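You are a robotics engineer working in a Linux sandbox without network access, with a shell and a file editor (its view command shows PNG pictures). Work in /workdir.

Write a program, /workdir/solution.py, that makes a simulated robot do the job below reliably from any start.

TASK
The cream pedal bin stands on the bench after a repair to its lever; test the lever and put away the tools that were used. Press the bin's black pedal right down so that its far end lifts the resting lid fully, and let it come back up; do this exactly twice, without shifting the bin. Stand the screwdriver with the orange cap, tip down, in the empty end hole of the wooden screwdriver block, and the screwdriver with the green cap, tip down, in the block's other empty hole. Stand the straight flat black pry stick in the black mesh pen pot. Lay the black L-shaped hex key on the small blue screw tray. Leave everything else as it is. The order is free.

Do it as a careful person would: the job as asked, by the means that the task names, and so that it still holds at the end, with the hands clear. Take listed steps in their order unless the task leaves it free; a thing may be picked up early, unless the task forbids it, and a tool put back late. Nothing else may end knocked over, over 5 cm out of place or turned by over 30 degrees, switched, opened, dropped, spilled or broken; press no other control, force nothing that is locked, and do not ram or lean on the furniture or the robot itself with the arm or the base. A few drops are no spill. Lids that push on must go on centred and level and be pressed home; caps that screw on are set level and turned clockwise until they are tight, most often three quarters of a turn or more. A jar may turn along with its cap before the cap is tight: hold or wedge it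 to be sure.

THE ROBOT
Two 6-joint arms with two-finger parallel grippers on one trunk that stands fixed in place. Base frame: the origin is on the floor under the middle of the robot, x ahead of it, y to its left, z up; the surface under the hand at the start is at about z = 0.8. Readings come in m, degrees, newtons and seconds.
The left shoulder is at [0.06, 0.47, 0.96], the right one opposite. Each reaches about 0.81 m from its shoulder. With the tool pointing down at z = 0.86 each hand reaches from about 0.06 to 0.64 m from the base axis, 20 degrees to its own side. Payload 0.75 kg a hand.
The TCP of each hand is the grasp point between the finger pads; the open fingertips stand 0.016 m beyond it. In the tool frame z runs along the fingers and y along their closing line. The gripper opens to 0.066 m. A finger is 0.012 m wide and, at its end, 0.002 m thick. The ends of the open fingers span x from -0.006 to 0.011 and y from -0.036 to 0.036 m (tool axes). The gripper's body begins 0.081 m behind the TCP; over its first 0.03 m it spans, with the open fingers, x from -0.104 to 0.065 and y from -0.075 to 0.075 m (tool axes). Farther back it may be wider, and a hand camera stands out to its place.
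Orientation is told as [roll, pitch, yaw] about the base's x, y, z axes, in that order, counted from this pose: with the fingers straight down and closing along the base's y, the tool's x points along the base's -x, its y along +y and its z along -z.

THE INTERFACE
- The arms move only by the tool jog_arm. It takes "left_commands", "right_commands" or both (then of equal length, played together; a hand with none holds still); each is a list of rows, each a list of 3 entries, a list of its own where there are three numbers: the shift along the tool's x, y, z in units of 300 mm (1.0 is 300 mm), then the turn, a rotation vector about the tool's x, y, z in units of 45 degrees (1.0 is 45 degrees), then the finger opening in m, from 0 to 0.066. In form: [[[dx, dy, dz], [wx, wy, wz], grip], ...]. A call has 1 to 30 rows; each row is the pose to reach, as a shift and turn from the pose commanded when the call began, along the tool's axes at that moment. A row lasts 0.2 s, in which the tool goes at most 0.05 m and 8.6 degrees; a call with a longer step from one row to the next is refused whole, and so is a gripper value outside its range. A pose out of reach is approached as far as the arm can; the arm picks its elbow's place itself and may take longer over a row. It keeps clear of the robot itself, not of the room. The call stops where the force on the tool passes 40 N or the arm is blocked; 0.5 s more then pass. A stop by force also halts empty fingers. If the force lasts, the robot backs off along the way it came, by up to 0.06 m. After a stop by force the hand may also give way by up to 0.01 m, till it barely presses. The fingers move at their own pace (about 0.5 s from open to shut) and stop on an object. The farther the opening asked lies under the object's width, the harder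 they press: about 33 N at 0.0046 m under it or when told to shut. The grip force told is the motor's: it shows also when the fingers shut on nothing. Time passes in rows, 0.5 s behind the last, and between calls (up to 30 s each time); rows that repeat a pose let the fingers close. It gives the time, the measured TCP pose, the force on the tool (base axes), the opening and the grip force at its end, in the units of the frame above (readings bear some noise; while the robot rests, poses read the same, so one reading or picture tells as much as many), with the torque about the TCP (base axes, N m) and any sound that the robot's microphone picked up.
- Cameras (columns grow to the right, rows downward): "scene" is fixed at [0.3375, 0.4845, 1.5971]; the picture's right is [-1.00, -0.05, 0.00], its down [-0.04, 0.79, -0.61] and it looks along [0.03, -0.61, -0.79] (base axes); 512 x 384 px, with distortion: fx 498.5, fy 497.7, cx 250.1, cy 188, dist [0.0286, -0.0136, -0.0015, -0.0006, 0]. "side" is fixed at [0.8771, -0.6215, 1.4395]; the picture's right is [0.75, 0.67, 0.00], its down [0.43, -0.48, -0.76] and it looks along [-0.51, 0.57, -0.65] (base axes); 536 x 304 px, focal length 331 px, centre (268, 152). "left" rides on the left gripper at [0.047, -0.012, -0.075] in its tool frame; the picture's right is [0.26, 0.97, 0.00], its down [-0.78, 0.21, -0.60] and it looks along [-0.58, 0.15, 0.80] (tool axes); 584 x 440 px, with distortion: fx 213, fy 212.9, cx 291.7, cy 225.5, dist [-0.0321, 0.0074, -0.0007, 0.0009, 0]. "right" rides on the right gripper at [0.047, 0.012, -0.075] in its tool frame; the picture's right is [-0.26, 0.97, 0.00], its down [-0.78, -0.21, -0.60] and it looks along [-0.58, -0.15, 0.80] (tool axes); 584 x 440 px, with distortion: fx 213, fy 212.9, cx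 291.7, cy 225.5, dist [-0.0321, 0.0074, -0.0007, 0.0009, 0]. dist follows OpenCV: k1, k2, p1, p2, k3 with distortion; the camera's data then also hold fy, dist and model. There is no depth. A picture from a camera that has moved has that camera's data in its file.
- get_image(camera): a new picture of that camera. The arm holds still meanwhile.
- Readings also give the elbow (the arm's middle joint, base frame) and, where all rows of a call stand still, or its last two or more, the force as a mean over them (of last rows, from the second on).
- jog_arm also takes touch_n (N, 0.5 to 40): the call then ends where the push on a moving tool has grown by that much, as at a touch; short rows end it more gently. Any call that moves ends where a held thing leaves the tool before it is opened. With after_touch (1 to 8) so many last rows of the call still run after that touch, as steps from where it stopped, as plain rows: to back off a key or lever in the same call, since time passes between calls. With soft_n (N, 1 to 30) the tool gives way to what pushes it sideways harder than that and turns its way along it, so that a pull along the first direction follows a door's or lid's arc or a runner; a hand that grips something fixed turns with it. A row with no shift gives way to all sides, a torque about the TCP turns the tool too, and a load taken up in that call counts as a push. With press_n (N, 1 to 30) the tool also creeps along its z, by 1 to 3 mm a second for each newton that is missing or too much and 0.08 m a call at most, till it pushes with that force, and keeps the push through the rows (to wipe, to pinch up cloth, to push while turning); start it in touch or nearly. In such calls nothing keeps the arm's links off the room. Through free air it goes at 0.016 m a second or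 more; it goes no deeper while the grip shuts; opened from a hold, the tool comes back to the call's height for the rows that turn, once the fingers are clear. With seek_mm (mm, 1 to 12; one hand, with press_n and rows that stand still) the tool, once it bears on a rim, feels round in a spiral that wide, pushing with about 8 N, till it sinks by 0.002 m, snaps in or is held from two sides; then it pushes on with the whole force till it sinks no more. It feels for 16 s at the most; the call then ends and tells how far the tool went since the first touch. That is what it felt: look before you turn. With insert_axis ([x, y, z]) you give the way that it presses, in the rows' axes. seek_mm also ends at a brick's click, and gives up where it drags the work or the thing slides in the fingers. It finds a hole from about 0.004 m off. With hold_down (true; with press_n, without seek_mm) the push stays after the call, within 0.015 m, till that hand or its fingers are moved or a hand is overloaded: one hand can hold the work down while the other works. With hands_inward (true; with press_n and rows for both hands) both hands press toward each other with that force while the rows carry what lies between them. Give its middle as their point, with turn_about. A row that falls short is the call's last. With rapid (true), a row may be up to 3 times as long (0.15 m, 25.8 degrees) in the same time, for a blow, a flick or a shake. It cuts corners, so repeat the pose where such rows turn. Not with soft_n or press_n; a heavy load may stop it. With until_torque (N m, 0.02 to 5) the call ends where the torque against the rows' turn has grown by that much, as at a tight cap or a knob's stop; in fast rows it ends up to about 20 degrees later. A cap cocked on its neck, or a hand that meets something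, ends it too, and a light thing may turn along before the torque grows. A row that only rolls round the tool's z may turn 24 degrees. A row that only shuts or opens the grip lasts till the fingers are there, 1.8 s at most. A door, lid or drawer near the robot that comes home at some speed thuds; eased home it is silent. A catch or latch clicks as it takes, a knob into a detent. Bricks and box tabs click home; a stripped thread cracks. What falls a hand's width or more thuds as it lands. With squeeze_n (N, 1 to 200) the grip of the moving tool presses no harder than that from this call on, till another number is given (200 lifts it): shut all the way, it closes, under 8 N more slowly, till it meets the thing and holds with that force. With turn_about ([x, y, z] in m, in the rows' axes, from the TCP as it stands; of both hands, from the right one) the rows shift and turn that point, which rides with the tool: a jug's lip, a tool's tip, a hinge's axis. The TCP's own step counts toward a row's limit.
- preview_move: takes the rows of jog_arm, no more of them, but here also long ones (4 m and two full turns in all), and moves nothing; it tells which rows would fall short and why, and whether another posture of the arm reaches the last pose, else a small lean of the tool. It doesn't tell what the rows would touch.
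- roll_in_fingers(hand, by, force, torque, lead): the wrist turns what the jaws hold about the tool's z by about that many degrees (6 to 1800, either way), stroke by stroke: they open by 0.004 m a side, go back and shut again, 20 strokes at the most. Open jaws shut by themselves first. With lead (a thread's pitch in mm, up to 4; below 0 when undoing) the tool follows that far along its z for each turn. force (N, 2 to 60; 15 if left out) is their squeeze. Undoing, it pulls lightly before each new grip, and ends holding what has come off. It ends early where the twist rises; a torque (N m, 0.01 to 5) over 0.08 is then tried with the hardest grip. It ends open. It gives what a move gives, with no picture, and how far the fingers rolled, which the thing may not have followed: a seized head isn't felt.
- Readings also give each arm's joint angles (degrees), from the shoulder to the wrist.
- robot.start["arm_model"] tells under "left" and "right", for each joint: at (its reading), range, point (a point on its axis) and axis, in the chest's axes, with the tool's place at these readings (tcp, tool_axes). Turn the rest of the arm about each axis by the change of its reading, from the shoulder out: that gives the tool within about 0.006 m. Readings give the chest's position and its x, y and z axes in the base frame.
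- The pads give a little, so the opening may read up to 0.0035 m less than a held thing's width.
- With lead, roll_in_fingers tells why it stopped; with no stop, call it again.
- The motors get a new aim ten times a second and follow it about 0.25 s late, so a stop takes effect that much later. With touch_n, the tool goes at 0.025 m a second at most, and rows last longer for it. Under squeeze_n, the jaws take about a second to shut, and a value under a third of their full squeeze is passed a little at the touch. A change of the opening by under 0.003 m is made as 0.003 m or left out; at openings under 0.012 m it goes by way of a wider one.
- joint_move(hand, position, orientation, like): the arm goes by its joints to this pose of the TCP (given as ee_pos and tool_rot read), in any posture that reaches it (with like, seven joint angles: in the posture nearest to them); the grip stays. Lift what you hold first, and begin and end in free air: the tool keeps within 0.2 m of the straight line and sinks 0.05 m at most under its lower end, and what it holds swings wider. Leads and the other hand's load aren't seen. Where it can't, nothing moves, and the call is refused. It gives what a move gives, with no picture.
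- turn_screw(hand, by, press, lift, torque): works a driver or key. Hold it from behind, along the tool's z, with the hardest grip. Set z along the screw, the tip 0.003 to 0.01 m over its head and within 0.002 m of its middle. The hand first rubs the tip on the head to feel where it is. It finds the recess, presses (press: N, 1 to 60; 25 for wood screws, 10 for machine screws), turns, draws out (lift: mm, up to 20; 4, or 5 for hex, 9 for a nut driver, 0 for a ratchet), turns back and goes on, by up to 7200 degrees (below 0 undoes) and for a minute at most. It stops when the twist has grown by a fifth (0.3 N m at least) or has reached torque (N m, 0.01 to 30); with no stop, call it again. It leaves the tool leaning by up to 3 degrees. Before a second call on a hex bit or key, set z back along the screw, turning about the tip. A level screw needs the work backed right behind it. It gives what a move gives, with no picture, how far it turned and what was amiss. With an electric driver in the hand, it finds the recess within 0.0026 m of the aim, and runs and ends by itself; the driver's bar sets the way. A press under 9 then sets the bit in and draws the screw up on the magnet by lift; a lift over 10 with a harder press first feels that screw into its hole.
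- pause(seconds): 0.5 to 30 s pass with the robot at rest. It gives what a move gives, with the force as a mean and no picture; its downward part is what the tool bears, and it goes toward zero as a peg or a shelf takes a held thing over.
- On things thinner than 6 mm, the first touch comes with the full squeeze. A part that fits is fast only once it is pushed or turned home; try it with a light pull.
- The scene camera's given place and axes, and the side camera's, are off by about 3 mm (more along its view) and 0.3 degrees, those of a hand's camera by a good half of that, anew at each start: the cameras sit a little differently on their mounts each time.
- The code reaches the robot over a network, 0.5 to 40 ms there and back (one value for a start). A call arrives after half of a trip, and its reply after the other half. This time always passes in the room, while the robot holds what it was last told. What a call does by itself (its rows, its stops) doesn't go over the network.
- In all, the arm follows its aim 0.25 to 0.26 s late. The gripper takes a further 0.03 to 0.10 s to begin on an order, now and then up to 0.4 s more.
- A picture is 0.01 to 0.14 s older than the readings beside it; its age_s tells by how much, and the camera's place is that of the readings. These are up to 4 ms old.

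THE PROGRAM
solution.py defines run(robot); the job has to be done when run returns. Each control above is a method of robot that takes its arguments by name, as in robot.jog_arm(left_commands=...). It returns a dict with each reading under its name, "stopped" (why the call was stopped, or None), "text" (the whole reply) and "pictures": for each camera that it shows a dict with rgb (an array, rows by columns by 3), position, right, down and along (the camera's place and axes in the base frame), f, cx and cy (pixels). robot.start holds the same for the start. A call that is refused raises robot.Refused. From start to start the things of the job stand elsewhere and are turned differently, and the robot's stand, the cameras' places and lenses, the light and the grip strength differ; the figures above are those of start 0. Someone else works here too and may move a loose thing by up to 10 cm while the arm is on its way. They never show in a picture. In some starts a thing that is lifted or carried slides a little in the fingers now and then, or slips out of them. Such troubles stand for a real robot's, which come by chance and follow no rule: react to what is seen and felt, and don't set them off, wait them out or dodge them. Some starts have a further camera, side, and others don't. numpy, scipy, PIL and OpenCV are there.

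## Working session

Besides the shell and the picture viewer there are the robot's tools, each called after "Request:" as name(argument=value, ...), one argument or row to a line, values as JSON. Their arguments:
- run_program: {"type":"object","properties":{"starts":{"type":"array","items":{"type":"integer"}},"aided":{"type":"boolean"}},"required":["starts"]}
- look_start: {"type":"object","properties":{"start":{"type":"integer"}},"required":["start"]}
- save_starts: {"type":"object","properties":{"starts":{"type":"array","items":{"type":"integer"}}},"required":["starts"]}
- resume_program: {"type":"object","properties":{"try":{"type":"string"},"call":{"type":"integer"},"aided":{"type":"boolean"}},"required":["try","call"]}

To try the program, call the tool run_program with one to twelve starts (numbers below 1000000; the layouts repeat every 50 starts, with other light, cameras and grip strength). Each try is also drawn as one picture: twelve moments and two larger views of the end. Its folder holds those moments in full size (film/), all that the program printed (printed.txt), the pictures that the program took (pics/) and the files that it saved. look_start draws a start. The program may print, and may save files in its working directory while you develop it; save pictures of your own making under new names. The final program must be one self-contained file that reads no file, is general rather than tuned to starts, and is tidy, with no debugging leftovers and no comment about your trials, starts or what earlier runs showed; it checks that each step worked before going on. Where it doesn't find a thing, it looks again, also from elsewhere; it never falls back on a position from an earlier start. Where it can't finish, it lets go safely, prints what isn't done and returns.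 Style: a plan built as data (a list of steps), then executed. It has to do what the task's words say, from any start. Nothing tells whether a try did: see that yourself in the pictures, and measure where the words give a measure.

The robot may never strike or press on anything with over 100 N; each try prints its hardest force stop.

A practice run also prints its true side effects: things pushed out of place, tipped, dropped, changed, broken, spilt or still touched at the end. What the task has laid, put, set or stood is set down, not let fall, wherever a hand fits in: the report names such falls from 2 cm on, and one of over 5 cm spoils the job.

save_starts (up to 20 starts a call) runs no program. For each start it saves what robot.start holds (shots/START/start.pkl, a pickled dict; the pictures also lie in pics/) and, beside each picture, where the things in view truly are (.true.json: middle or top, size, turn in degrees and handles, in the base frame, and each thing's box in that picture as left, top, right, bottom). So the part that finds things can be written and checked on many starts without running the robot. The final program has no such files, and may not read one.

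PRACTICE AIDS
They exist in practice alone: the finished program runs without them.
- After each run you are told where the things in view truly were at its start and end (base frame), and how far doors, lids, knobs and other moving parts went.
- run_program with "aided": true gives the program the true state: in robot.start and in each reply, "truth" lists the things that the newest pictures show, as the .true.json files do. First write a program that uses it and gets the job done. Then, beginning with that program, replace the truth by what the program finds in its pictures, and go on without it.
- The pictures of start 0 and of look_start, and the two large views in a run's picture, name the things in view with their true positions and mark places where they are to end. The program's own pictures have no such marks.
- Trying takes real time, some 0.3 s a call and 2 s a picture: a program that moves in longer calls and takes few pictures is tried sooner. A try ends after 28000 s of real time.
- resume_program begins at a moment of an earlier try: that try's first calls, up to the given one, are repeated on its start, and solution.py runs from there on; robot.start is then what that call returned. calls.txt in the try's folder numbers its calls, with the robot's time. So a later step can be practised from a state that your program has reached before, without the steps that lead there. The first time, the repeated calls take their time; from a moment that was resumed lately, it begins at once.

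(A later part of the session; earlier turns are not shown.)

View /workdir/dev/s0.png

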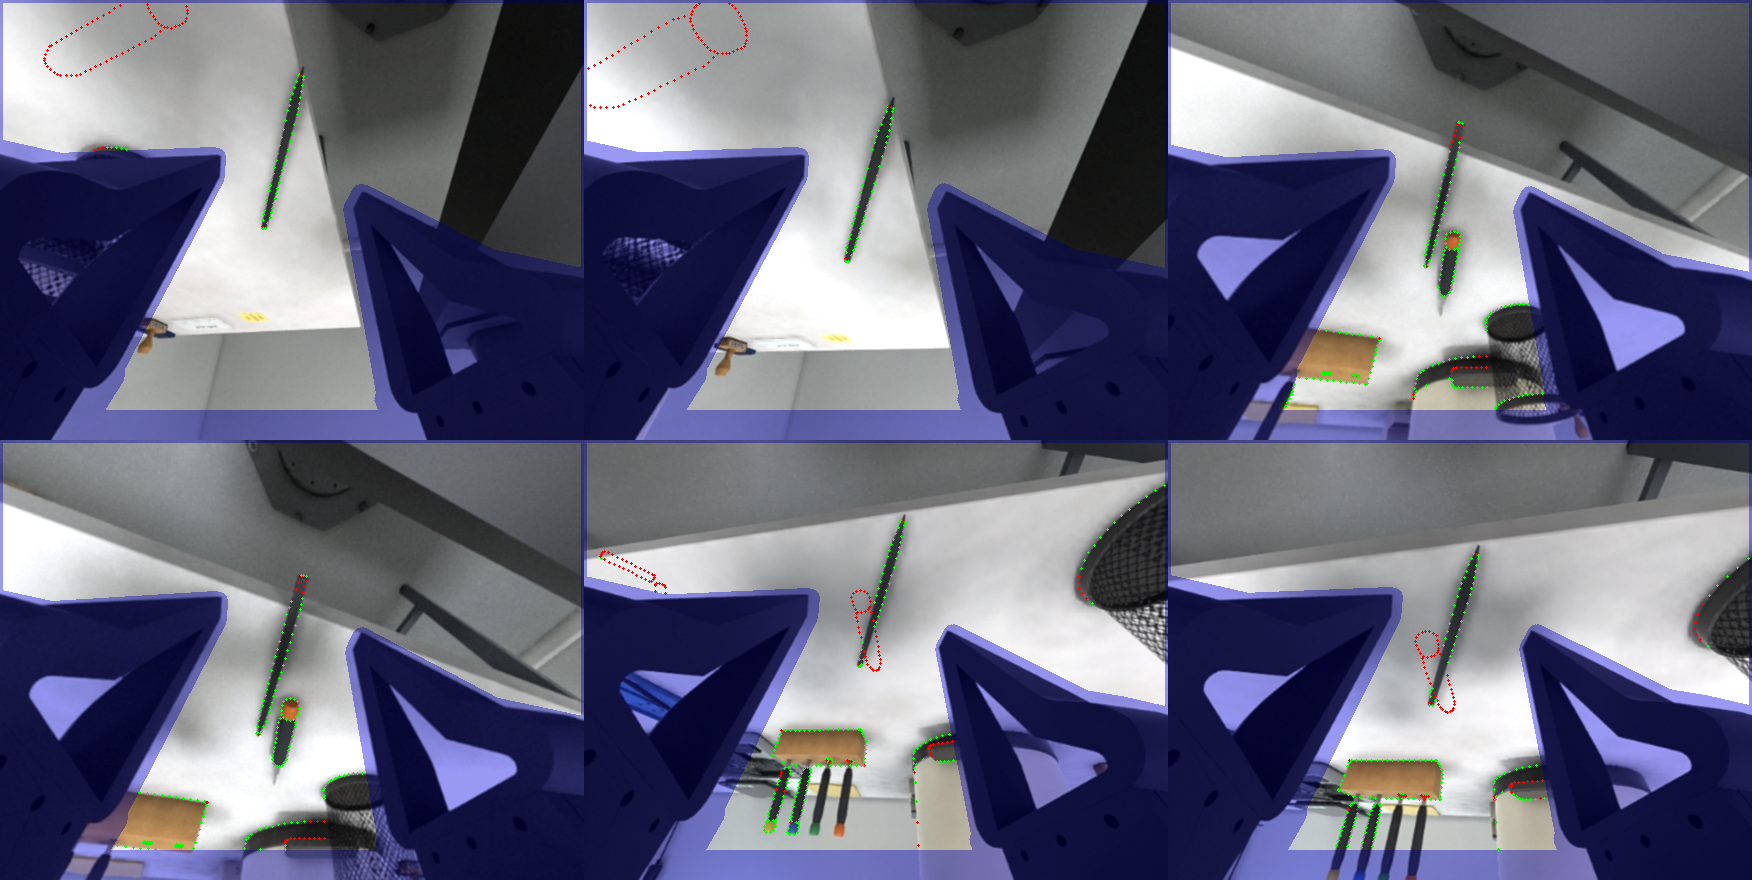

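```bash
cd /workdir; wc -l dev/src/*; cat dev/build.sh; cat dev/src/a_geometry.py dev/src/b_shapes.py
```

```text
  146 dev/src/a_geometry.py
  173 dev/src/b_shapes.py
  476 dev/src/c_world.py
  298 dev/src/d_motion.py
  148 dev/src/e_job.py
  371 dev/src/f_steps.py
 1612 total
#!/bin/bash
# dev build: sol.py (module) and ../solution.py (recorder wrapper)
cd /workdir/dev/src; cat a_*.py b_*.py c_*.py d_*.py e_*.py f_*.py > /workdir/dev/sol.py
cat /workdir/dev/sol.py /workdir/dev/rec_tail.py > /workdir/solution.py
"""Test the lever of a pedal bin and put away the tools that were used.

The job is the list PLAN at the end of this file.  Every picture is matched against the
outlines of the things on the bench; one Kalman filter keeps their poses together with the
errors of the joint readings and of the camera mounts.  Moves are planned against that
estimate and closed on the joint readings.  Lengths are in metres, angles in radians.
"""
import itertools
from dataclasses import dataclass

import cv2
import numpy as np
from scipy.sparse.csgraph import dijkstra
from scipy.spatial.transform import Rotation

DEG = np.pi / 180
X, Y, Z = np.eye(3)
SIDES = ("left", "right")
BENCH = 0.8                                  # height of the bench top
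WORK_AREA = ((0.15, -0.65), (0.80, 0.65))    # corners of the part of it that is searched


class Trouble(Exception):
    """A step did not work as planned."""


# ---------------------------------------------------------------- poses (4 x 4 matrices)

def unit(v):
    return v / np.maximum(np.linalg.norm(v, axis=-1, keepdims=True), 1e-12)


def shift(*offset):
    pose = np.eye(4)
    pose[:3, 3] = np.hstack(offset)
    return pose


def turn(vector):
    pose = np.eye(4)
    pose[:3, :3] = cv2.Rodrigues(np.asarray(vector, float))[0]
    return pose


def aimed(place, along, x_hint):
    """The pose at a place whose z lies along a direction and whose x is nearest to a hint."""
    pose = shift(place)
    z = unit(np.asarray(along, float))
    y = unit(np.cross(z, x_hint))
    pose[:3, :3] = np.column_stack([np.cross(y, z), y, z])
    return pose


def inverse(pose):
    return np.linalg.inv(pose)


def carry(pose, points):
    return np.asarray(points) @ pose[:3, :3].T + pose[:3, 3]


def rotation_vector(pose):
    return Rotation.from_matrix(pose[:3, :3]).as_rotvec()


def heading(azimuth, elevation=0.0):
    return np.array([np.cos(azimuth) * np.cos(elevation),
                     np.sin(azimuth) * np.cos(elevation), np.sin(elevation)])


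def line(start, end, count):
    return np.linspace(np.array(start, float), np.array(end, float), count)


def circle(radius, height, count=8):
    return np.array([radius * heading(2 * np.pi * k / count) + height * Z for k in range(count)])


# ---------------------------------------------------------------- the robot's build

SHOULDER = {"left": np.array([0.06, 0.47, 0.96]), "right": np.array([0.06, -0.47, 0.96])}
UPPER_ARM, UPPER_ARM_KINK = np.hypot(0.3, 0.05955), np.arctan2(0.05955, 0.3)
FOREARM, HAND = 0.3, 0.1997
JOINT_LOW = np.array([-120, -95, 25, -160, 15, -162]) * DEG     # the wrist always stays bent
JOINT_HIGH = np.array([120, 62, 165, 160, 118, 162]) * DEG
OPEN = 0.066
FINGERTIP = np.array([0.004, 0.0, 0.0155])                      # in the tool frame
# Convex pieces of one finger: x, distance outside the opening, z in the tool frame.
FINGER = (np.array([[0.009, 0, 0.016], [-0.001, 0, 0.016], [0.009, 0.002, 0.016],
                    [-0.001, 0.002, 0.016], [0.022, 0.005, -0.042], [0.022, 0.023, -0.042],
                    [-0.027, 0.006, -0.054], [-0.027, 0.024, -0.054]]),
          np.array([[x, y, z] for y in (0.005, 0.025) for x, z in
                    ((0.024, -0.040), (0.029, -0.047), (0.027, -0.056), (0.019, -0.085),
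                     (-0.02, -0.09), (-0.027, -0.054))]))
# Balls (x, y, z, radius) that cover one finger, and the rest of the hand.
FINGER_BALLS = np.array(
    [[x, 0.001 + 0.17 * back, 0.0135 - back, 0.0025 + 0.16 * back]
     for back in (0, 0.005, 0.012, 0.021, 0.032, 0.046, 0.062, 0.08)
     for x in np.linspace(0.001 - 0.3 * min(back, 0.06), 0.007 + 0.2 * min(back, 0.06), 3)])
HAND_BALLS = np.array(
    [[x, y, -0.096, 0.021] for x in (-0.012, 0.01) for y in np.linspace(-0.06, 0.06, 6)]
    + [[0.05, 0.0, -0.079, 0.024], [-0.05, 0, -0.125, 0.022], [-0.08, 0, -0.12, 0.034],
       [0, 0, -0.125, 0.036], [0, 0, -0.16, 0.036], [0, 0, -0.2, 0.038]])


def chain(side, q):
    """The tool's pose for joint angles q, and a point on each joint's axis, and the axes."""
    waist = turn(Z * q[0])
    forearm = waist @ turn(Y * (q[1] + q[2]))
    rolled = forearm @ turn(Z * q[3])
    tool = rolled @ turn(Y * q[4]) @ turn(Z * q[5])
    elbow = SHOULDER[side] + UPPER_ARM * heading(q[0], np.pi / 2 - q[1] - UPPER_ARM_KINK)
    wrist = elbow + FOREARM * forearm[:3, 2]
    tool[:3, 3] = wrist + HAND * tool[:3, 2]
    points = np.array([SHOULDER[side], SHOULDER[side], elbow, wrist, wrist, wrist])
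    axes = np.array([Z, waist[:3, 1], waist[:3, 1], forearm[:3, 2], rolled[:3, 1], tool[:3, 2]])
    return tool, points, axes


def joints_for(side, tool):
    """The joint angles for a tool pose, with the elbow up; they may lie beyond the limits."""
    wrist = carry(tool, -HAND * Z) - SHOULDER[side]
    far = np.linalg.norm(wrist)
    waist, lean = np.arctan2(wrist[1], wrist[0]), np.arccos(wrist[2] / far)
    upper, lower = (np.arccos(np.clip((a * a + far * far - b * b) / (2 * a * far), -1, 1))
                    for a, b in ((UPPER_ARM, FOREARM), (FOREARM, UPPER_ARM)))
    rest = inverse(turn(Z * waist) @ turn(Y * (lean + lower))) @ tool
    return np.array([waist, lean - upper - UPPER_ARM_KINK, upper + lower + UPPER_ARM_KINK,
                     np.arctan2(rest[1, 2], rest[0, 2]), np.arccos(np.clip(rest[2, 2], -1, 1)),
                     np.arctan2(rest[2, 1], -rest[2, 0])])


def joint_room(q):
    """How far the joints are from their nearest limit; below zero beyond it."""
    return min((q - JOINT_LOW).min(), (JOINT_HIGH - q).min())


def arm_balls(side, q, opening):
    """Balls that cover an arm in a posture: first the fingers, then the hand, then the links."""
    tool, points, _ = chain(side, q)
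    finger = FINGER_BALLS + [0, opening / 2, 0, 0]
    hand = np.vstack([finger, finger * [1, -1, 1, 1], HAND_BALLS])
    hand[:, :3] = carry(tool, hand[:, :3])
    links = np.vstack([line(points[3], points[2], 8)[1:], line(points[2], points[1], 6)[1:-1]])
    return np.vstack([hand, np.column_stack([links, np.full(len(links), 0.048)])])


# ---------------------------------------------------------------- what the things look like

# Measures of red, green and blue that are about 1 on a thing and about 0 on the white bench.
TINTS = {
    "black": lambda r, g, b: 1.35 - 1.5 * np.maximum(np.maximum(r, g), b),
    "pale": lambda r, g, b: r + g - 1.1,
    "hole": lambda r, g, b: 2.2 - 2.5 * r - g,
    "blue": lambda r, g, b: 3 * (b - r),
    "wood": lambda r, g, b: 2.6 * (r - b),
    "cream": lambda r, g, b: 6 * r + 3 * g - 9 * b,
    "yellow": lambda r, g, b: r + g - 2 * b,
    "green": lambda r, g, b: 4 * (g - np.maximum(r, b)),
    "orange": lambda r, g, b: 2.5 * (r - g),
}


class Part:
    """A convex prism with rounded corners; each level is a height and an inset of the walls."""

    def __init__(self, tint, length, width, levels, rounding=None, at=np.eye(4), solid=True):
        self.tint, self.at, self.solid = tint, at, solid
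        self.rounding = width / 2 if rounding is None else rounding
        self.core = np.array([length, width]) / 2 - self.rounding
        levels = [level if isinstance(level, tuple) else (level, 0.0) for level in levels]
        self.bottom, self.top = levels[0][0], levels[-1][0]
        rays = circle(1, 0, 48 if self.rounding > 0.02 else 16) @ turn(Z * 0.01)[:3, :3]
        corners = np.sign(rays) * [*self.core, 0]
        self.corners = carry(at, np.vstack([corners + rays * (self.rounding - inset) + height * Z
                                            for height, inset in levels]))

    def balls(self):
        """Balls that cover a slim part."""
        count = int((self.top - self.bottom) / 0.01) + 2
        radius = self.rounding + self.core.max()
        axis = line((self.bottom + radius) * Z, (self.top - radius) * Z, count)
        return np.column_stack([carry(self.at, axis), np.full(count, radius)])

    def distance(self, points):
        """Signed distance from points that are given in the prism's own frame."""
        beyond = np.maximum(np.abs(points[..., :2]) - self.core, 0)
        across = np.hypot(beyond[..., 0], beyond[..., 1]) - self.rounding
        along = np.maximum(self.bottom - points[..., 2], points[..., 2] - self.top)
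        inside = np.minimum(np.maximum(across, along), 0)
        return np.hypot(np.maximum(across, 0), np.maximum(along, 0)) + inside


@dataclass
class Shape:
    """A thing's parts, and how it is searched for.

    Each probe names a tint, points that show it and points beside them that don't.  The first
    probe holds however the thing is turned.
    """
    parts: list
    probes: list
    rests: tuple = (shift(0, 0, BENCH),)     # the ways it lies on the bench
    detail: float = 0.004                    # the coarsest pixel in which it can be told
    turns: int = 72                          # headings tried in a search
    likeness: float = 0.72                   # the least score of its probes that counts
    slack: float = 0.0004                    # how far its true outline may be from the parts'
    two_way: bool = False                    # whether it looks the same after half a turn


def spot(tint, radius, height=0.0):
    return tint, height * Z, circle(radius, height)


def stripe(tint, start, end, count, beside):
    points = line(start, end, count)
    return tint, np.vstack([points, points]), np.vstack([points + beside, points - beside])


def ends(tint, inside, outside):
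    return tint, np.array(inside, float), np.array(outside, float)


ALONG_X = turn(Y * np.pi / 2)                # lays a prism's axis along x
DRIVER_TIP = np.array([0.128, 0, 0])         # from the middle of the cap
STICK_END = np.array([0.071, 0, 0])
HOLES = [np.array([x, 0, 0.042]) for x in (-0.054, -0.018, 0.018, 0.054)]   # the empty end first
HOLE_DEPTH = 0.037
POT_RADIUS, POT_HEIGHT, POT_FLOOR = 0.04, 0.098, 0.004
TRAY_FLOOR = 0.003
PEDAL_TOP, PEDAL_TRAVEL = 0.044, 0.026
BIN_AXIS = shift(0.149, 0, 0)                # from the middle of the pedal


def driver_shape(cap):
    cap_levels = [(-0.007, 0.0024), -0.004, 0.003, (0.0064, 0.0012)]
    handle_levels = [(0.0064, 0.0014), 0.016, 0.070, (0.0785, 0.0024), (0.0795, 0.0036)]
    return Shape(
        [Part(cap, 0.014, 0.014, cap_levels, at=ALONG_X),
         Part("black", 0.014, 0.014, handle_levels, at=ALONG_X),
         Part(None, 0.006, 0.006, [0.0795, DRIVER_TIP[0]], at=ALONG_X)],
        [spot(cap, 0.017), stripe("black", 0.06 * X, 0.07 * X, 2, 0.014 * Y),
         stripe("black", 0.02 * X, 0.05 * X, 4, 0.014 * Y), ends("black", [0.07 * X], [0.1 * X])],
        rests=(shift(0, 0, BENCH + 0.007),), detail=0.003)


SHAPES = {
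    "screw tray": Shape(
        [Part("blue", 0.1404, 0.1004, [0, 0.009], 0.006)],
        [spot("blue", 0.105, 0.005),
         ends("blue", [(x, y * 0.04, 0.005) for x in (-0.055, 0, 0.055) for y in (-1, 1)],
              [(x, y * 0.061, 0.005) for x in (-0.055, 0, 0.055) for y in (-1, 1)]),
         ends("blue", [(x * 0.058, y, 0.005) for y in (-0.035, 0, 0.035) for x in (-1, 1)],
              [(x * 0.083, y, 0.005) for y in (-0.035, 0, 0.035) for x in (-1, 1)])],
        detail=0.007, turns=36, two_way=True),
    "block": Shape(
        [Part("wood", 0.1444, 0.0524, [0, 0.042], 0.002)]
        + [Part("hole", 0.0088, 0.0088, [0.0002], 0.0002, shift(hole), solid=False)
           for hole in HOLES[:2]],
        [spot("wood", 0.12, 0.03),
         ends("wood", [(x, y * 0.018, 0.042) for x in (-0.06, -0.03, 0, 0.06) for y in (-1, 1)],
              [(x, y * 0.075, 0.021) for x in (-0.06, -0.03, 0, 0.06) for y in (-1, 1)]),
         stripe("hole", HOLES[0], HOLES[1], 2, 0.013 * Y),
         ends("black", [hole + z * Z for hole in HOLES[2:] for z in (0.03, 0.05, 0.07)],
              [(-0.036, 0, 0.042)])],
        detail=0.003, slack=0.0006),
    "blue driver": driver_shape("blue"),
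    "yellow driver": driver_shape("yellow"),
    "orange driver": driver_shape("orange"),
    "green driver": driver_shape("green"),
    "pen pot": Shape(
        [Part("black", 0.0804, 0.0804, [0, 0.007], solid=False),
         Part("black", 0.081, 0.081, [0.0915, POT_HEIGHT], solid=False),
         Part(None, 0.08, 0.08, [0, POT_HEIGHT])],
        [spot("black", 0.075),
         ends("black", circle(0.028, 0.003, 12), circle(0.052, 0.003, 12)),
         ends("black", circle(0.039, 0.095, 16), circle(0.052, 0.095, 16))],
        turns=1, likeness=0.6, slack=0.001),
    "bin": Shape(
        [Part("black", 0.048, 0.094, [0.034, 0.042, (PEDAL_TOP, 0.001)], 0.011),
         Part("black", 0.246, 0.246, [0, 0.025], at=BIN_AXIS),
         Part("pale", 0.244, 0.244, [0.026, 0.337], at=BIN_AXIS),
         Part(None, 0.25, 0.25, [0.337, 0.38], at=BIN_AXIS),
         Part(None, 0.03, 0.075, [0.345, 0.36], 0.002, shift(0.024, 0, 0))],
        [spot("black", 0.07, PEDAL_TOP),
         ends("cream", carry(BIN_AXIS, [0.12 * heading(a) + z * Z for a in (2.7, np.pi, 3.6)
                                        for z in (0.09, 0.14)]), [PEDAL_TOP * Z]),
         ends("black", [(x, y, PEDAL_TOP) for x in (-0.016, 0.016) for y in (-0.036, 0, 0.036)],
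              [(0.024, 0, 0.1)]),
         ends("black", [(-0.012, y, 0.04) for y in (-0.036, 0.036, -0.03, 0.03)],
              [(-0.025, -0.062, 0.04), (-0.025, 0.062, 0.04), (-0.045, -0.03, 0.04),
               (-0.045, 0.03, 0.04)])],
        detail=0.005, slack=0.0015),
    "pry stick": Shape(
        [Part("black", 0.0042, 0.0068, [(-0.0705, 0.001), -0.06, 0.06, (0.0705, 0.001)], 0.0012,
              ALONG_X)],
        [spot("black", 0.012), stripe("black", -0.06 * X, -0.045 * X, 3, 0.008 * Y),
         stripe("black", 0.045 * X, 0.06 * X, 3, 0.008 * Y),
         stripe("black", -0.035 * X, 0.035 * X, 7, 0.008 * Y),
         ends("black", [-0.058 * X, 0.058 * X], [-0.079 * X, 0.079 * X])],
        rests=(shift(0, 0, BENCH + 0.002),), detail=0.0027, turns=120, slack=0.0012,
        two_way=True),
    "hex key": Shape(
        [Part("black", 0.0058, 0.0058, [-0.0475, 0.04], at=ALONG_X),
         Part("black", 0.0058, 0.0058, [0.005, 0.0332], at=aimed(0.0447 * X, Y, X))],
        [spot("black", 0.011), stripe("black", -0.04 * X, -0.03 * X, 2, 0.008 * Y),
         stripe("black", -0.02 * X, 0.03 * X, 5, 0.008 * Y),
         stripe("black", (0.0447, 0.012, 0), (0.0447, 0.027, 0), 3, 0.008 * X),
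         ends("black", [-0.04 * X, 0.036 * X], [-0.058 * X, 0.056 * X])],
        rests=(shift(0, 0, BENCH + 0.0025), shift(0, 0, BENCH + 0.0025) @ turn(X * np.pi)),
        detail=0.0027, turns=90),
}
STANDING = {"blue driver": 2, "yellow driver": 3}       # the holes that are taken


def stood_in(hole):
    """The pose, in the block's frame, of a screwdriver that stands in a hole."""
    return shift(HOLES[hole] - HOLE_DEPTH * Z) @ ALONG_X @ shift(-DRIVER_TIP)
```

```bash
cd /workdir; cat dev/src/c_world.py
```

```text
# ---------------------------------------------------------------- the estimate of the world

EDGE_BIAS = 0.3      # pixels by which blur moves an edge into the darker thing
SURE = 0.85          # the likeness from which a thing is no longer searched for elsewhere


def spread(tilt, spin, across, up):
    """Standard deviations of a pose's turn and shift, with z as the upright."""
    return np.array([tilt * DEG, tilt * DEG, spin * DEG, across, across, up])


STOOD = spread(1, 0.1, 0.002, 0.0005)     # how a screwdriver stands in its hole
NUDGED = spread(0, 2, 0.004, 0)           # how a touch may move a thing


class Belief:
    """Mean and covariance of all the small corrections that the pictures tell."""

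    def __init__(self):
        self.mean, self.cov = np.zeros(0), np.zeros((0, 0))

    def add(self, deviations):
        count = len(deviations)
        columns = np.arange(count) + len(self.mean)
        self.mean, self.cov = np.pad(self.mean, (0, count)), np.pad(self.cov, (0, count))
        self.fade(columns, 0.0, deviations)
        return columns

    def fade(self, columns, kept, deviations):
        """Keep only a share of what is known about some corrections."""
        self.mean[columns] *= kept
        self.cov[columns] *= kept
        self.cov[:, columns] *= kept
        self.cov[columns, columns] += (1 - kept ** 2) * np.square(deviations)


class Body:
    """A thing or a camera: its pose is estimated in a parent's frame or in the base frame."""

    def __init__(self, belief, name, shape=None):
        self.belief, self.name, self.shape = belief, name, shape
        self.columns = belief.add(np.zeros(6))
        self.parent = self.base = None
        self.likeness = 0.0      # how well its probes fitted where it was found
        self.mistakes = []       # places where a close look did not show it
        self.play = NUDGED       # how it may move unnoticed

    def put(self, base, deviations, parent=None):
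        self.parent, self.base = parent, base
        self.play = 2 * deviations if parent else NUDGED
        self.belief.fade(self.columns, 0.0, deviations)

    def disbelieve(self):
        self.likeness = 0.0
        self.mistakes.append(self.pose()[:3, 3])

    def mistakes_at(self, places):
        """How often it was wrongly believed near places, given as complex numbers."""
        return sum(np.abs(places - complex(*place[:2])) < 0.015 for place in self.mistakes)

    def loosen(self, deviations):
        """Allow for a move that the body may have made."""
        self.belief.cov[self.columns, self.columns] += np.square(deviations)

    def local_pose(self):
        correction = self.belief.mean[self.columns]
        pose = turn(correction[:3]) @ self.base
        pose[:3, 3] = self.base[:3, 3] + correction[3:]
        return pose

    def pose(self):
        return self.parent.pose() @ self.local_pose() if self.parent else self.local_pose()

    def twists(self):
        """The body's turn and shift (about the base's origin) for each correction."""
        twists = self.parent.twists() if self.parent else np.zeros((6, len(self.belief.mean)))
        axes = self.parent.pose()[:3, :3] if self.parent else np.eye(3)
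        twists[:3, self.columns[:3]] = twists[3:, self.columns[3:]] = axes
        twists[3:, self.columns[:3]] = np.cross(self.pose()[:3, 3], axes.T).T
        return twists

    def distance(self, points, without=None):
        pose = self.pose()
        return np.min([part.distance(carry(inverse(pose @ part.at), points))
                       for part in self.shape.parts if part.solid and part is not without]
                      + [np.ones(np.shape(points)[:-1])], axis=0)


class Hand:
    """An arm's readings and their errors: of its stand, and of its joints, lasting or not."""
    STAND = np.full(3, 0.007)
    LASTING = np.array([1.5, 1.5, 1.5, 2.5, 2.5, 2.5]) * DEG
    CHANGING = np.array([0.05, 0.08, 0.08, 0.15, 0.15, 0.15]) * DEG

    def __init__(self, belief, side):
        self.belief, self.side = belief, side
        self.stand, self.lasting, self.changing = map(
            belief.add, (self.STAND, self.LASTING, self.CHANGING))
        self.read = self.opening = None

    def note(self, reply):
        tool = shift(reply[self.side + "_ee_pos"])
        rolled = Rotation.from_euler("xyz", reply[self.side + "_tool_rot"], degrees=True)
        tool[:3, :3] = rolled.as_matrix() @ np.diag([-1, 1, -1])
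        read = joints_for(self.side, tool)
        if self.read is not None:
            moved = np.abs(read - self.read).max()
            self.belief.fade(self.changing, np.exp(-moved / 0.8), self.CHANGING)
        self.read, self.opening = read, reply[self.side + "_gripper_width"]

    def error(self):
        return self.belief.mean[self.lasting] + self.belief.mean[self.changing]

    def pose(self, read=None):
        """Where the tool truly is at given readings, or at the present ones."""
        joints = (self.read if read is None else read) + self.error()
        return shift(self.belief.mean[self.stand]) @ chain(self.side, joints)[0]

    def posture(self, tool):
        """The readings at which the tool truly has a pose."""
        return joints_for(self.side, shift(-self.belief.mean[self.stand]) @ tool) - self.error()

    def twists(self):
        _, points, axes = chain(self.side, self.read + self.error())
        twists = np.zeros((6, len(self.belief.mean)))
        twists[3:, self.stand] = np.eye(3)
        twists[:, self.lasting] = np.vstack([axes.T, np.cross(points, axes).T])
        twists[:, self.changing] = twists[:, self.lasting]
        return twists

    def balls(self, read=None, opening=None):
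        joints = (self.read if read is None else read) + self.error()
        balls = arm_balls(self.side, joints, self.opening if opening is None else opening)
        return balls + [*self.belief.mean[self.stand], 0]


def ball_distance(points, balls):
    squares = (np.square(points).sum(-1)[..., None] + np.square(balls[:, :3]).sum(1)
               - 2 * points @ balls[:, :3].T)
    return (np.sqrt(np.maximum(squares, 0)) - balls[:, 3]).min(-1)


def camera_pose(picture):
    return aimed(picture["position"], picture["along"], picture["right"])


class View:
    """A picture without lens distortion, scaled so that the bench is white."""

    def __init__(self, picture, camera):
        self.camera = camera
        self.focal = np.array([picture["f"], picture.get("fy", picture["f"])])
        self.centre = np.array([picture["cx"], picture["cy"]]) - 0.5
        rgb = picture["rgb"].astype(np.float32)
        light = rgb.mean(2)
        low, high = np.percentile(light, (80, 97))
        rgb /= np.median(rgb[(light >= low) & (light <= high)], 0)
        lens = np.column_stack([np.vstack([np.diag(self.focal), [0, 0]]), [*self.centre, 1]])
        maps = cv2.initUndistortRectifyMap(lens, np.array(picture.get("dist", [0] * 5), float),
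                                           None, lens, light.shape[::-1], cv2.CV_32FC1)
        rgb = cv2.GaussianBlur(cv2.remap(rgb, *maps, cv2.INTER_CUBIC), (0, 0), 0.55)
        self.tints = {name: tint(*cv2.split(rgb)) for name, tint in TINTS.items()}
        free = cv2.remap(np.ones(light.shape, np.float32), *maps, cv2.INTER_NEAREST)
        free = cv2.erode(free, np.ones((7, 7)), borderValue=0)
        if camera.parent:
            self.mask_fingers(free, camera.parent.opening)
        self.free = free

    def mask_fingers(self, free, opening):
        for piece, mirror in itertools.product(FINGER, (1, -1)):
            corners = carry(self.camera.parent.pose(), (piece + opening / 2 * Y) * [1, mirror, 1])
            hull = cv2.convexHull(self.project(corners)[0].astype(np.int32))
            cv2.fillConvexPoly(free, hull, 0)
            cv2.polylines(free, [hull], True, 0, 13)
        free[-30:] = 0

    def project(self, points, pose=None):
        """Pixels and depths of points, for the camera as it stands or at another pose."""
        seen = carry(inverse(self.camera.pose() if pose is None else pose), points)
        depth = np.maximum(seen[..., 2], 0.002)
        return seen[..., :2] / depth[..., None] * self.focal + self.centre, depth

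    def slopes(self, points):
        """How the pixels of points move with a turn and shift of the points."""
        pixels, depth = self.project(points)
        axes = self.camera.pose()[:3, :3].T
        moves = (self.focal[:, None] * axes[:2] - (pixels - self.centre)[..., None] * axes[2])
        moves /= depth[:, None, None]
        return np.concatenate([np.cross(points[:, None], moves), moves], -1)

    @staticmethod
    def lookup(image, pixels):
        flat = np.clip(pixels.reshape(-1, 2), -9, 9999).astype(np.float32)
        padded = np.pad(flat, ((0, 1024 - len(flat) % 1024), (0, 0))).reshape(-1, 1024, 2)
        values = cv2.remap(image, padded, None, cv2.INTER_LINEAR)
        return values.ravel()[:len(flat)].reshape(pixels.shape[:-1])

    def shows(self, pixels):
        return self.lookup(self.free, pixels) > 0.5

    def pixel_size(self, points):
        """About how much one pixel covers at these points."""
        return self.project(points)[1] / self.focal[0]

    def probe(self, probe, places, turns, rest):
        """How well a probe fits at places and turns on the bench, both as complex numbers."""
        tint, *sides = probe
        pixels = []
        for side in np.broadcast_arrays(*sides):
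            side = carry(rest, side)
            flat = places[:, None] + turns[:, None] * (side[:, 0] + 1j * side[:, 1])
            points = np.stack(np.broadcast_arrays(flat.real, flat.imag, side[:, 2]), -1)
            pixels.append(self.project(points)[0])
        inside, outside = (self.lookup(self.tints[tint], side) for side in pixels)
        undecided = ~self.shows(pixels[0]) | ~self.shows(pixels[1])
        if tint == "black":
            undecided |= np.minimum(inside, outside) > 0.6
        return np.where(undecided, 0.3, np.clip((inside - outside) / 0.6, 0, 1)).mean(1)

    def outline(self, corners):
        """Points on the outline of a convex solid, and their outward normals in the picture."""
        pixels, depth = self.project(corners)
        pixels, corners = pixels[depth > 0.01], corners[depth > 0.01]
        if len(corners) < 8:
            return np.zeros((0, 3)), np.zeros((0, 2))
        start = cv2.convexHull(pixels.astype(np.float32), returnPoints=False).ravel()
        end = np.roll(start, -1)
        edges = pixels[end] - pixels[start]
        lengths, along = np.linalg.norm(edges, axis=1), unit(edges)
        bends = np.arccos(np.clip((along * np.roll(along, 1, 0)).sum(1), -1, 1))
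        shares = lengths / lengths.sum() + 0.02 * (bends + np.roll(bends, -1))
        count = int(np.clip(lengths.sum() / 4, 10, 60))
        places = np.interp((np.arange(count) + 0.5) / count * shares.sum(),
                           np.r_[0, np.cumsum(shares)], np.arange(len(start) + 1))
        edge, part = places.astype(int), places[:, None] % 1
        points = corners[start[edge]] * (1 - part) + corners[end[edge]] * part
        return points, along[edge][:, ::-1] * [1, -1]


@dataclass
class Outline:
    """The points of a thing's outline that a view should show."""
    points: np.ndarray       # in the thing's frame
    normals: np.ndarray
    tints: np.ndarray
    shares: np.ndarray       # of their parts' outlines
    visible: float           # the share of the whole outline that they make up

    def values(self, view, pixels):
        """Each point's own tint at the pixels that are given for it."""
        values = np.zeros(pixels.shape[:-1])
        for tint in set(self.tints):
            values[self.tints == tint] = view.lookup(view.tints[tint], pixels[self.tints == tint])
        return values

    def edges(self, view, pixels, span):
        """How far out from each pixel the best edge lies, whether there is one, and whether
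        none can show because the background has the same tint."""
        steps = np.arange(-span - 1.5, span + 1.6, 0.5)
        profile = self.values(view, pixels[:, None] + steps[:, None] * self.normals[:, None])
        drop, steps = profile[:, :-4] - profile[:, 4:], steps[2:-2]
        before, at, after = drop[:, :-2], drop[:, 1:-1], drop[:, 2:]
        peaks = np.where((at >= before) & (at > after), at, 0)
        best = np.argmax(peaks * (1 - 0.5 * np.square(steps[1:-1] / span)), 1)
        rows = np.arange(len(best))
        before, at, after, peak = (values[rows, best] for values in (before, at, after, peaks))
        fine = 0.25 * (before - after) / np.minimum(before - 2 * at + after, -1e-6)
        found = (peak > 0.15) & view.shows(pixels)
        merged = (profile[:, 2:-2].min(1) > 0.55) | ~view.shows(pixels)
        return steps[best + 1] + np.clip(fine, -0.5, 0.5) + EDGE_BIAS, found, merged & ~found


class World:
    """The hands, the cameras and the things, as far as the pictures have shown them."""

    def __init__(self):
        self.belief = Belief()
        self.hands = {side: Hand(self.belief, side) for side in SIDES}
        self.things = {name: Body(self.belief, name, shape) for name, shape in SHAPES.items()}
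        self.cameras, self.first_views = {}, {}
        self.random = np.random.default_rng(0)

    def note(self, reply):
        for hand in self.hands.values():
            hand.note(reply)

    def known(self):
        return [thing for thing in self.things.values() if thing.base is not None]

    def view(self, name, picture):
        hand, base = self.hands.get(name), camera_pose(picture)
        if hand:
            base = inverse(chain(name, hand.read)[0]) @ base
        if name not in self.cameras:
            self.cameras[name] = Body(self.belief, name)
            mount = spread(0.2, 0.2, 0.002, 0.002) if hand else spread(0.35, 0.35, 0.005, 0.005)
            self.cameras[name].put(base, mount, hand)
        self.cameras[name].base = base
        view = View(picture, self.cameras[name])
        self.first_views.setdefault(name, view)
        return view

    def doubt(self, body, point, other):
        """How unsure it is, seen from above, where a body's point lies relative to another body."""
        twists = body.twists() - other.twists()
        moves = (twists[3:] + np.cross(twists[:3].T, carry(body.pose(), point)).T)[:2]
        return np.sqrt(np.linalg.eigvalsh(moves @ self.belief.cov @ moves.T).max())

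    def hidden(self, points, eye, thing, part, looker):
        """Which points on a part of a thing something hides from an eye on the looker's hand."""
        steps = np.minimum(np.r_[0:0.04:0.003, 0.04:0.16:0.007, 0.16:0.7:0.02],
                           np.linalg.norm(points - eye, axis=1)[:, None] - 0.02)
        rays = points[:, None] + steps[..., None] * unit(eye - points)[:, None]
        blocked = thing.distance(rays, part) < (-0.0004 if part else -1)
        for other in self.known():
            if other is not thing and other is not thing.parent:
                blocked |= other.distance(rays) < 0.001 + 0.015 * steps
        for hand in self.hands.values():
            if hand is not looker:
                blocked |= ball_distance(rays, hand.balls()) < 0.002 + 0.015 * steps
        return blocked.any(1)

    def outline(self, view, thing):
        pose, eye, pieces, total = thing.pose(), view.camera.pose()[:3, 3], [], 0
        for part in thing.shape.parts:
            if part.tint:
                points, normals = view.outline(carry(pose, part.corners))
                count, keep = len(points), view.shows(view.project(points)[0])
                if keep.any():
                    keep[keep] = ~self.hidden(points[keep], eye, thing, part, view.camera.parent)
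                total += max(count, 10)
                pieces.append((carry(inverse(pose), points[keep]), normals[keep],
                               np.full(keep.sum(), part.tint),
                               np.full(keep.sum(), 1 / max(count, 1))))
        columns = [np.concatenate(column) for column in zip(*pieces)]
        return Outline(*columns, len(columns[0]) / total)

    def lay_over(self, view, thing, outline):
        """Move the estimate, within its uncertainty, so that the outline lies on the picture."""
        points = carry(thing.pose(), outline.points)
        twists = thing.twists() - view.camera.twists()
        sizes, axes = np.linalg.eigh(twists @ self.belief.cov @ twists.T)
        sizes = np.sqrt(np.maximum(sizes, 1e-14))
        pixels, moves = view.project(points)[0], view.slopes(points) @ (axes * sizes)
        doubt = np.sqrt(np.square(moves).sum((1, 2)).mean())
        best, reach, count = np.zeros(6), 1.3, int(min(100 * doubt ** 2, 8000))
        normals = outline.normals[:, None]
        while reach * doubt > 1.5:
            tries = np.vstack([best, best + reach * self.random.normal(size=(count, 6))])
            moved = pixels[:, None] + (moves @ tries.T).transpose(0, 2, 1)
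            contrast = (outline.values(view, moved - 1.3 * normals)
                        - outline.values(view, moved + (1.5 + 0.1 * reach * doubt) * normals))
            scores = (np.clip(contrast, -0.3, 0.6) * view.shows(moved)).mean(0)
            best = tries[np.argmax(scores - 0.004 * np.square(tries).sum(1))]
            reach, count = reach / 3, min(count, 600)
        self.belief.mean += self.belief.cov @ twists.T @ axes @ (best / sizes)

    def match(self, view, thing, least_visible=0.12, overlaid=False):
        """Fit a thing to a view, and keep the fit if the edges agree and the thing can be there.

        Gives the share of the edges that agree (0 unless the fit is kept), and the share of the
        thing's outline that could be judged.
        """
        belief, prior = self.belief, self.belief.mean.copy()
        outline = self.outline(view, thing)
        visible = outline.visible
        if visible >= least_visible and not overlaid:
            self.lay_over(view, thing, outline)
        for span, anew in ((5, True), (4, False), (3, False), (2.5, True), (2, False), (2, False)):
            if anew and outline.visible >= least_visible:
                outline = self.outline(view, thing)
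            if outline.visible < least_visible:
                belief.mean = prior
                return 0.0, visible
            points = carry(thing.pose(), outline.points)
            offsets, found, merged = outline.edges(view, view.project(points)[0], span)
            slopes = np.einsum("ni,nij->nj", outline.normals, view.slopes(points))
            twists = thing.twists() - view.camera.twists()
            noise = np.hypot(0.35, thing.shape.slack / view.pixel_size(points))
            weights = found * 8 * outline.shares / noise ** 2
            weights /= np.square(1 + np.square(offsets / (0.4 * span + noise)))
            sureness = slopes.T @ (weights[:, None] * slopes)
            doubt = twists @ belief.cov @ twists.T
            gain = np.linalg.inv(np.eye(6) + sureness @ doubt)
            pull = gain @ slopes.T @ (weights * (offsets + slopes @ twists @ (belief.mean - prior)))
            belief.mean = prior + belief.cov @ twists.T @ pull
        visible = outline.visible * np.mean(~merged)
        agreeing = np.sum(found & (np.abs(offsets) < 0.7 + noise)) / max(np.sum(~merged), 1)
        self.debug = (outline, offsets, found, pull @ doubt @ pull, view.pixel_size(points), agreeing)  # DEBUG
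        if visible < least_visible or agreeing < 0.7 or pull @ doubt @ pull > 25:
            belief.mean = prior
            return 0.0, visible
        belief.cov -= belief.cov @ twists.T @ gain @ sureness @ twists @ belief.cov
        belief.cov = (belief.cov + belief.cov.T) / 2
        return agreeing, visible

    def candidates(self, view, thing):
        """The few poses on the bench at which a thing's probes fit a view best, with scores."""
        shape = thing.shape
        step = 0.0025 if shape.detail <= 0.003 else 0.004
        grid = np.mgrid[tuple(slice(*ends, step) for ends in zip(*WORK_AREA))].reshape(2, -1).T
        points = np.column_stack([grid, np.full(len(grid), BENCH)])
        points = points[(view.pixel_size(points) < shape.detail)
                        & view.shows(view.project(points)[0])]
        places = points[:, 0] + 1j * points[:, 1]
        scores = view.probe(shape.probes[0], places, np.ones(len(places)), shape.rests[0])
        best = np.argsort(-scores)[:min(4000, np.sum(scores > 0.35))]
        for other in self.known():
            if other is not thing:
                best = best[other.distance(points[best] + 0.003 * Z) > 0.002]
        rated = []
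        for rest in shape.rests:
            at = np.repeat(places[best], shape.turns)
            turns = np.tile(np.exp(2j * np.pi * np.arange(shape.turns) / shape.turns), len(best))
            total = np.zeros(len(at))
            for probe in shape.probes[1:]:
                scores = view.probe(probe, at, turns, rest)
                total += scores / (len(shape.probes) - 1)
                at, turns, total = at[scores > 0.25], turns[scores > 0.25], total[scores > 0.25]
            total -= 0.12 * thing.mistakes_at(at)
            for k in np.argsort(-total)[:min(100, np.sum(total > shape.likeness))]:
                place = shift(at[k].real, at[k].imag, 0)
                rated.append((total[k], place @ turn(Z * np.angle(turns[k])) @ rest))
        chosen = []
        for score, pose in sorted(rated, key=lambda pair: -pair[0]):
            if all(np.abs((pose - other) * [1, 1, 1, 15]).max() > 0.3 for _, other in chosen):
                chosen.append((score, pose))
        return chosen[:3]

    def search(self, view, thing):
        """Look for a thing anywhere on the bench, where it fits better than it has so far."""
        before = self.belief.mean.copy(), self.belief.cov.copy(), thing.parent, thing.base
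        facing = X if thing.base is None else thing.pose()[:3, 0]
        for score, pose in self.candidates(view, thing):
            if score > thing.likeness:
                if thing.shape.two_way and pose[:3, 0] @ facing < 0:
                    pose = pose @ turn(Z * np.pi)
                thing.put(pose, spread(0.2, 15, 0.05, 0.0003))
                if self.match(view, thing, 0.4, overlaid=True)[0]:
                    thing.likeness = score
                    return True
        self.belief.mean, self.belief.cov, thing.parent, thing.base = before
        return False

    def follow(self, view, thing):
        """Match a thing where it is believed to be or a little way off; gives whether it is."""
        agreeing, visible = self.match(view, thing)
        if not agreeing and visible > 0.3:
            before = self.belief.cov.copy()
            thing.loosen(thing.play)
            agreeing = self.match(view, thing)[0]
            self.debug_log(view, thing, visible, 0)  # DEBUG
            if not agreeing:
                self.belief.cov = before
        self.debug_log(view, thing, visible, agreeing)  # DEBUG
        place = thing.pose()[:3, 3]
        coarseness = view.pixel_size(place) / thing.shape.detail
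        if visible > 0.5 and coarseness < 1 and not agreeing:
            thing.likeness = 0.0
        elif visible > 0.5 and coarseness < 0.5 and not thing.mistakes_at(complex(*place[:2])):
            thing.likeness = max(thing.likeness, 0.9 * agreeing * visible)
        return agreeing > 0

    def see(self, view):
        """Use a view for all things; gives those that it shows."""
        shown = {thing for thing in self.known() if self.follow(view, thing)}
        for name, thing in self.things.items():
            if name in STANDING:
                if thing.base is None and self.things["block"] in shown:
                    thing.put(stood_in(STANDING[name]), STOOD, self.things["block"])
            elif not thing.parent and thing.likeness < SURE:
                if self.search(view, thing):
                    shown.add(thing)
                self.debug_log(view, thing, None, thing in shown)  # DEBUG
        return shown
```

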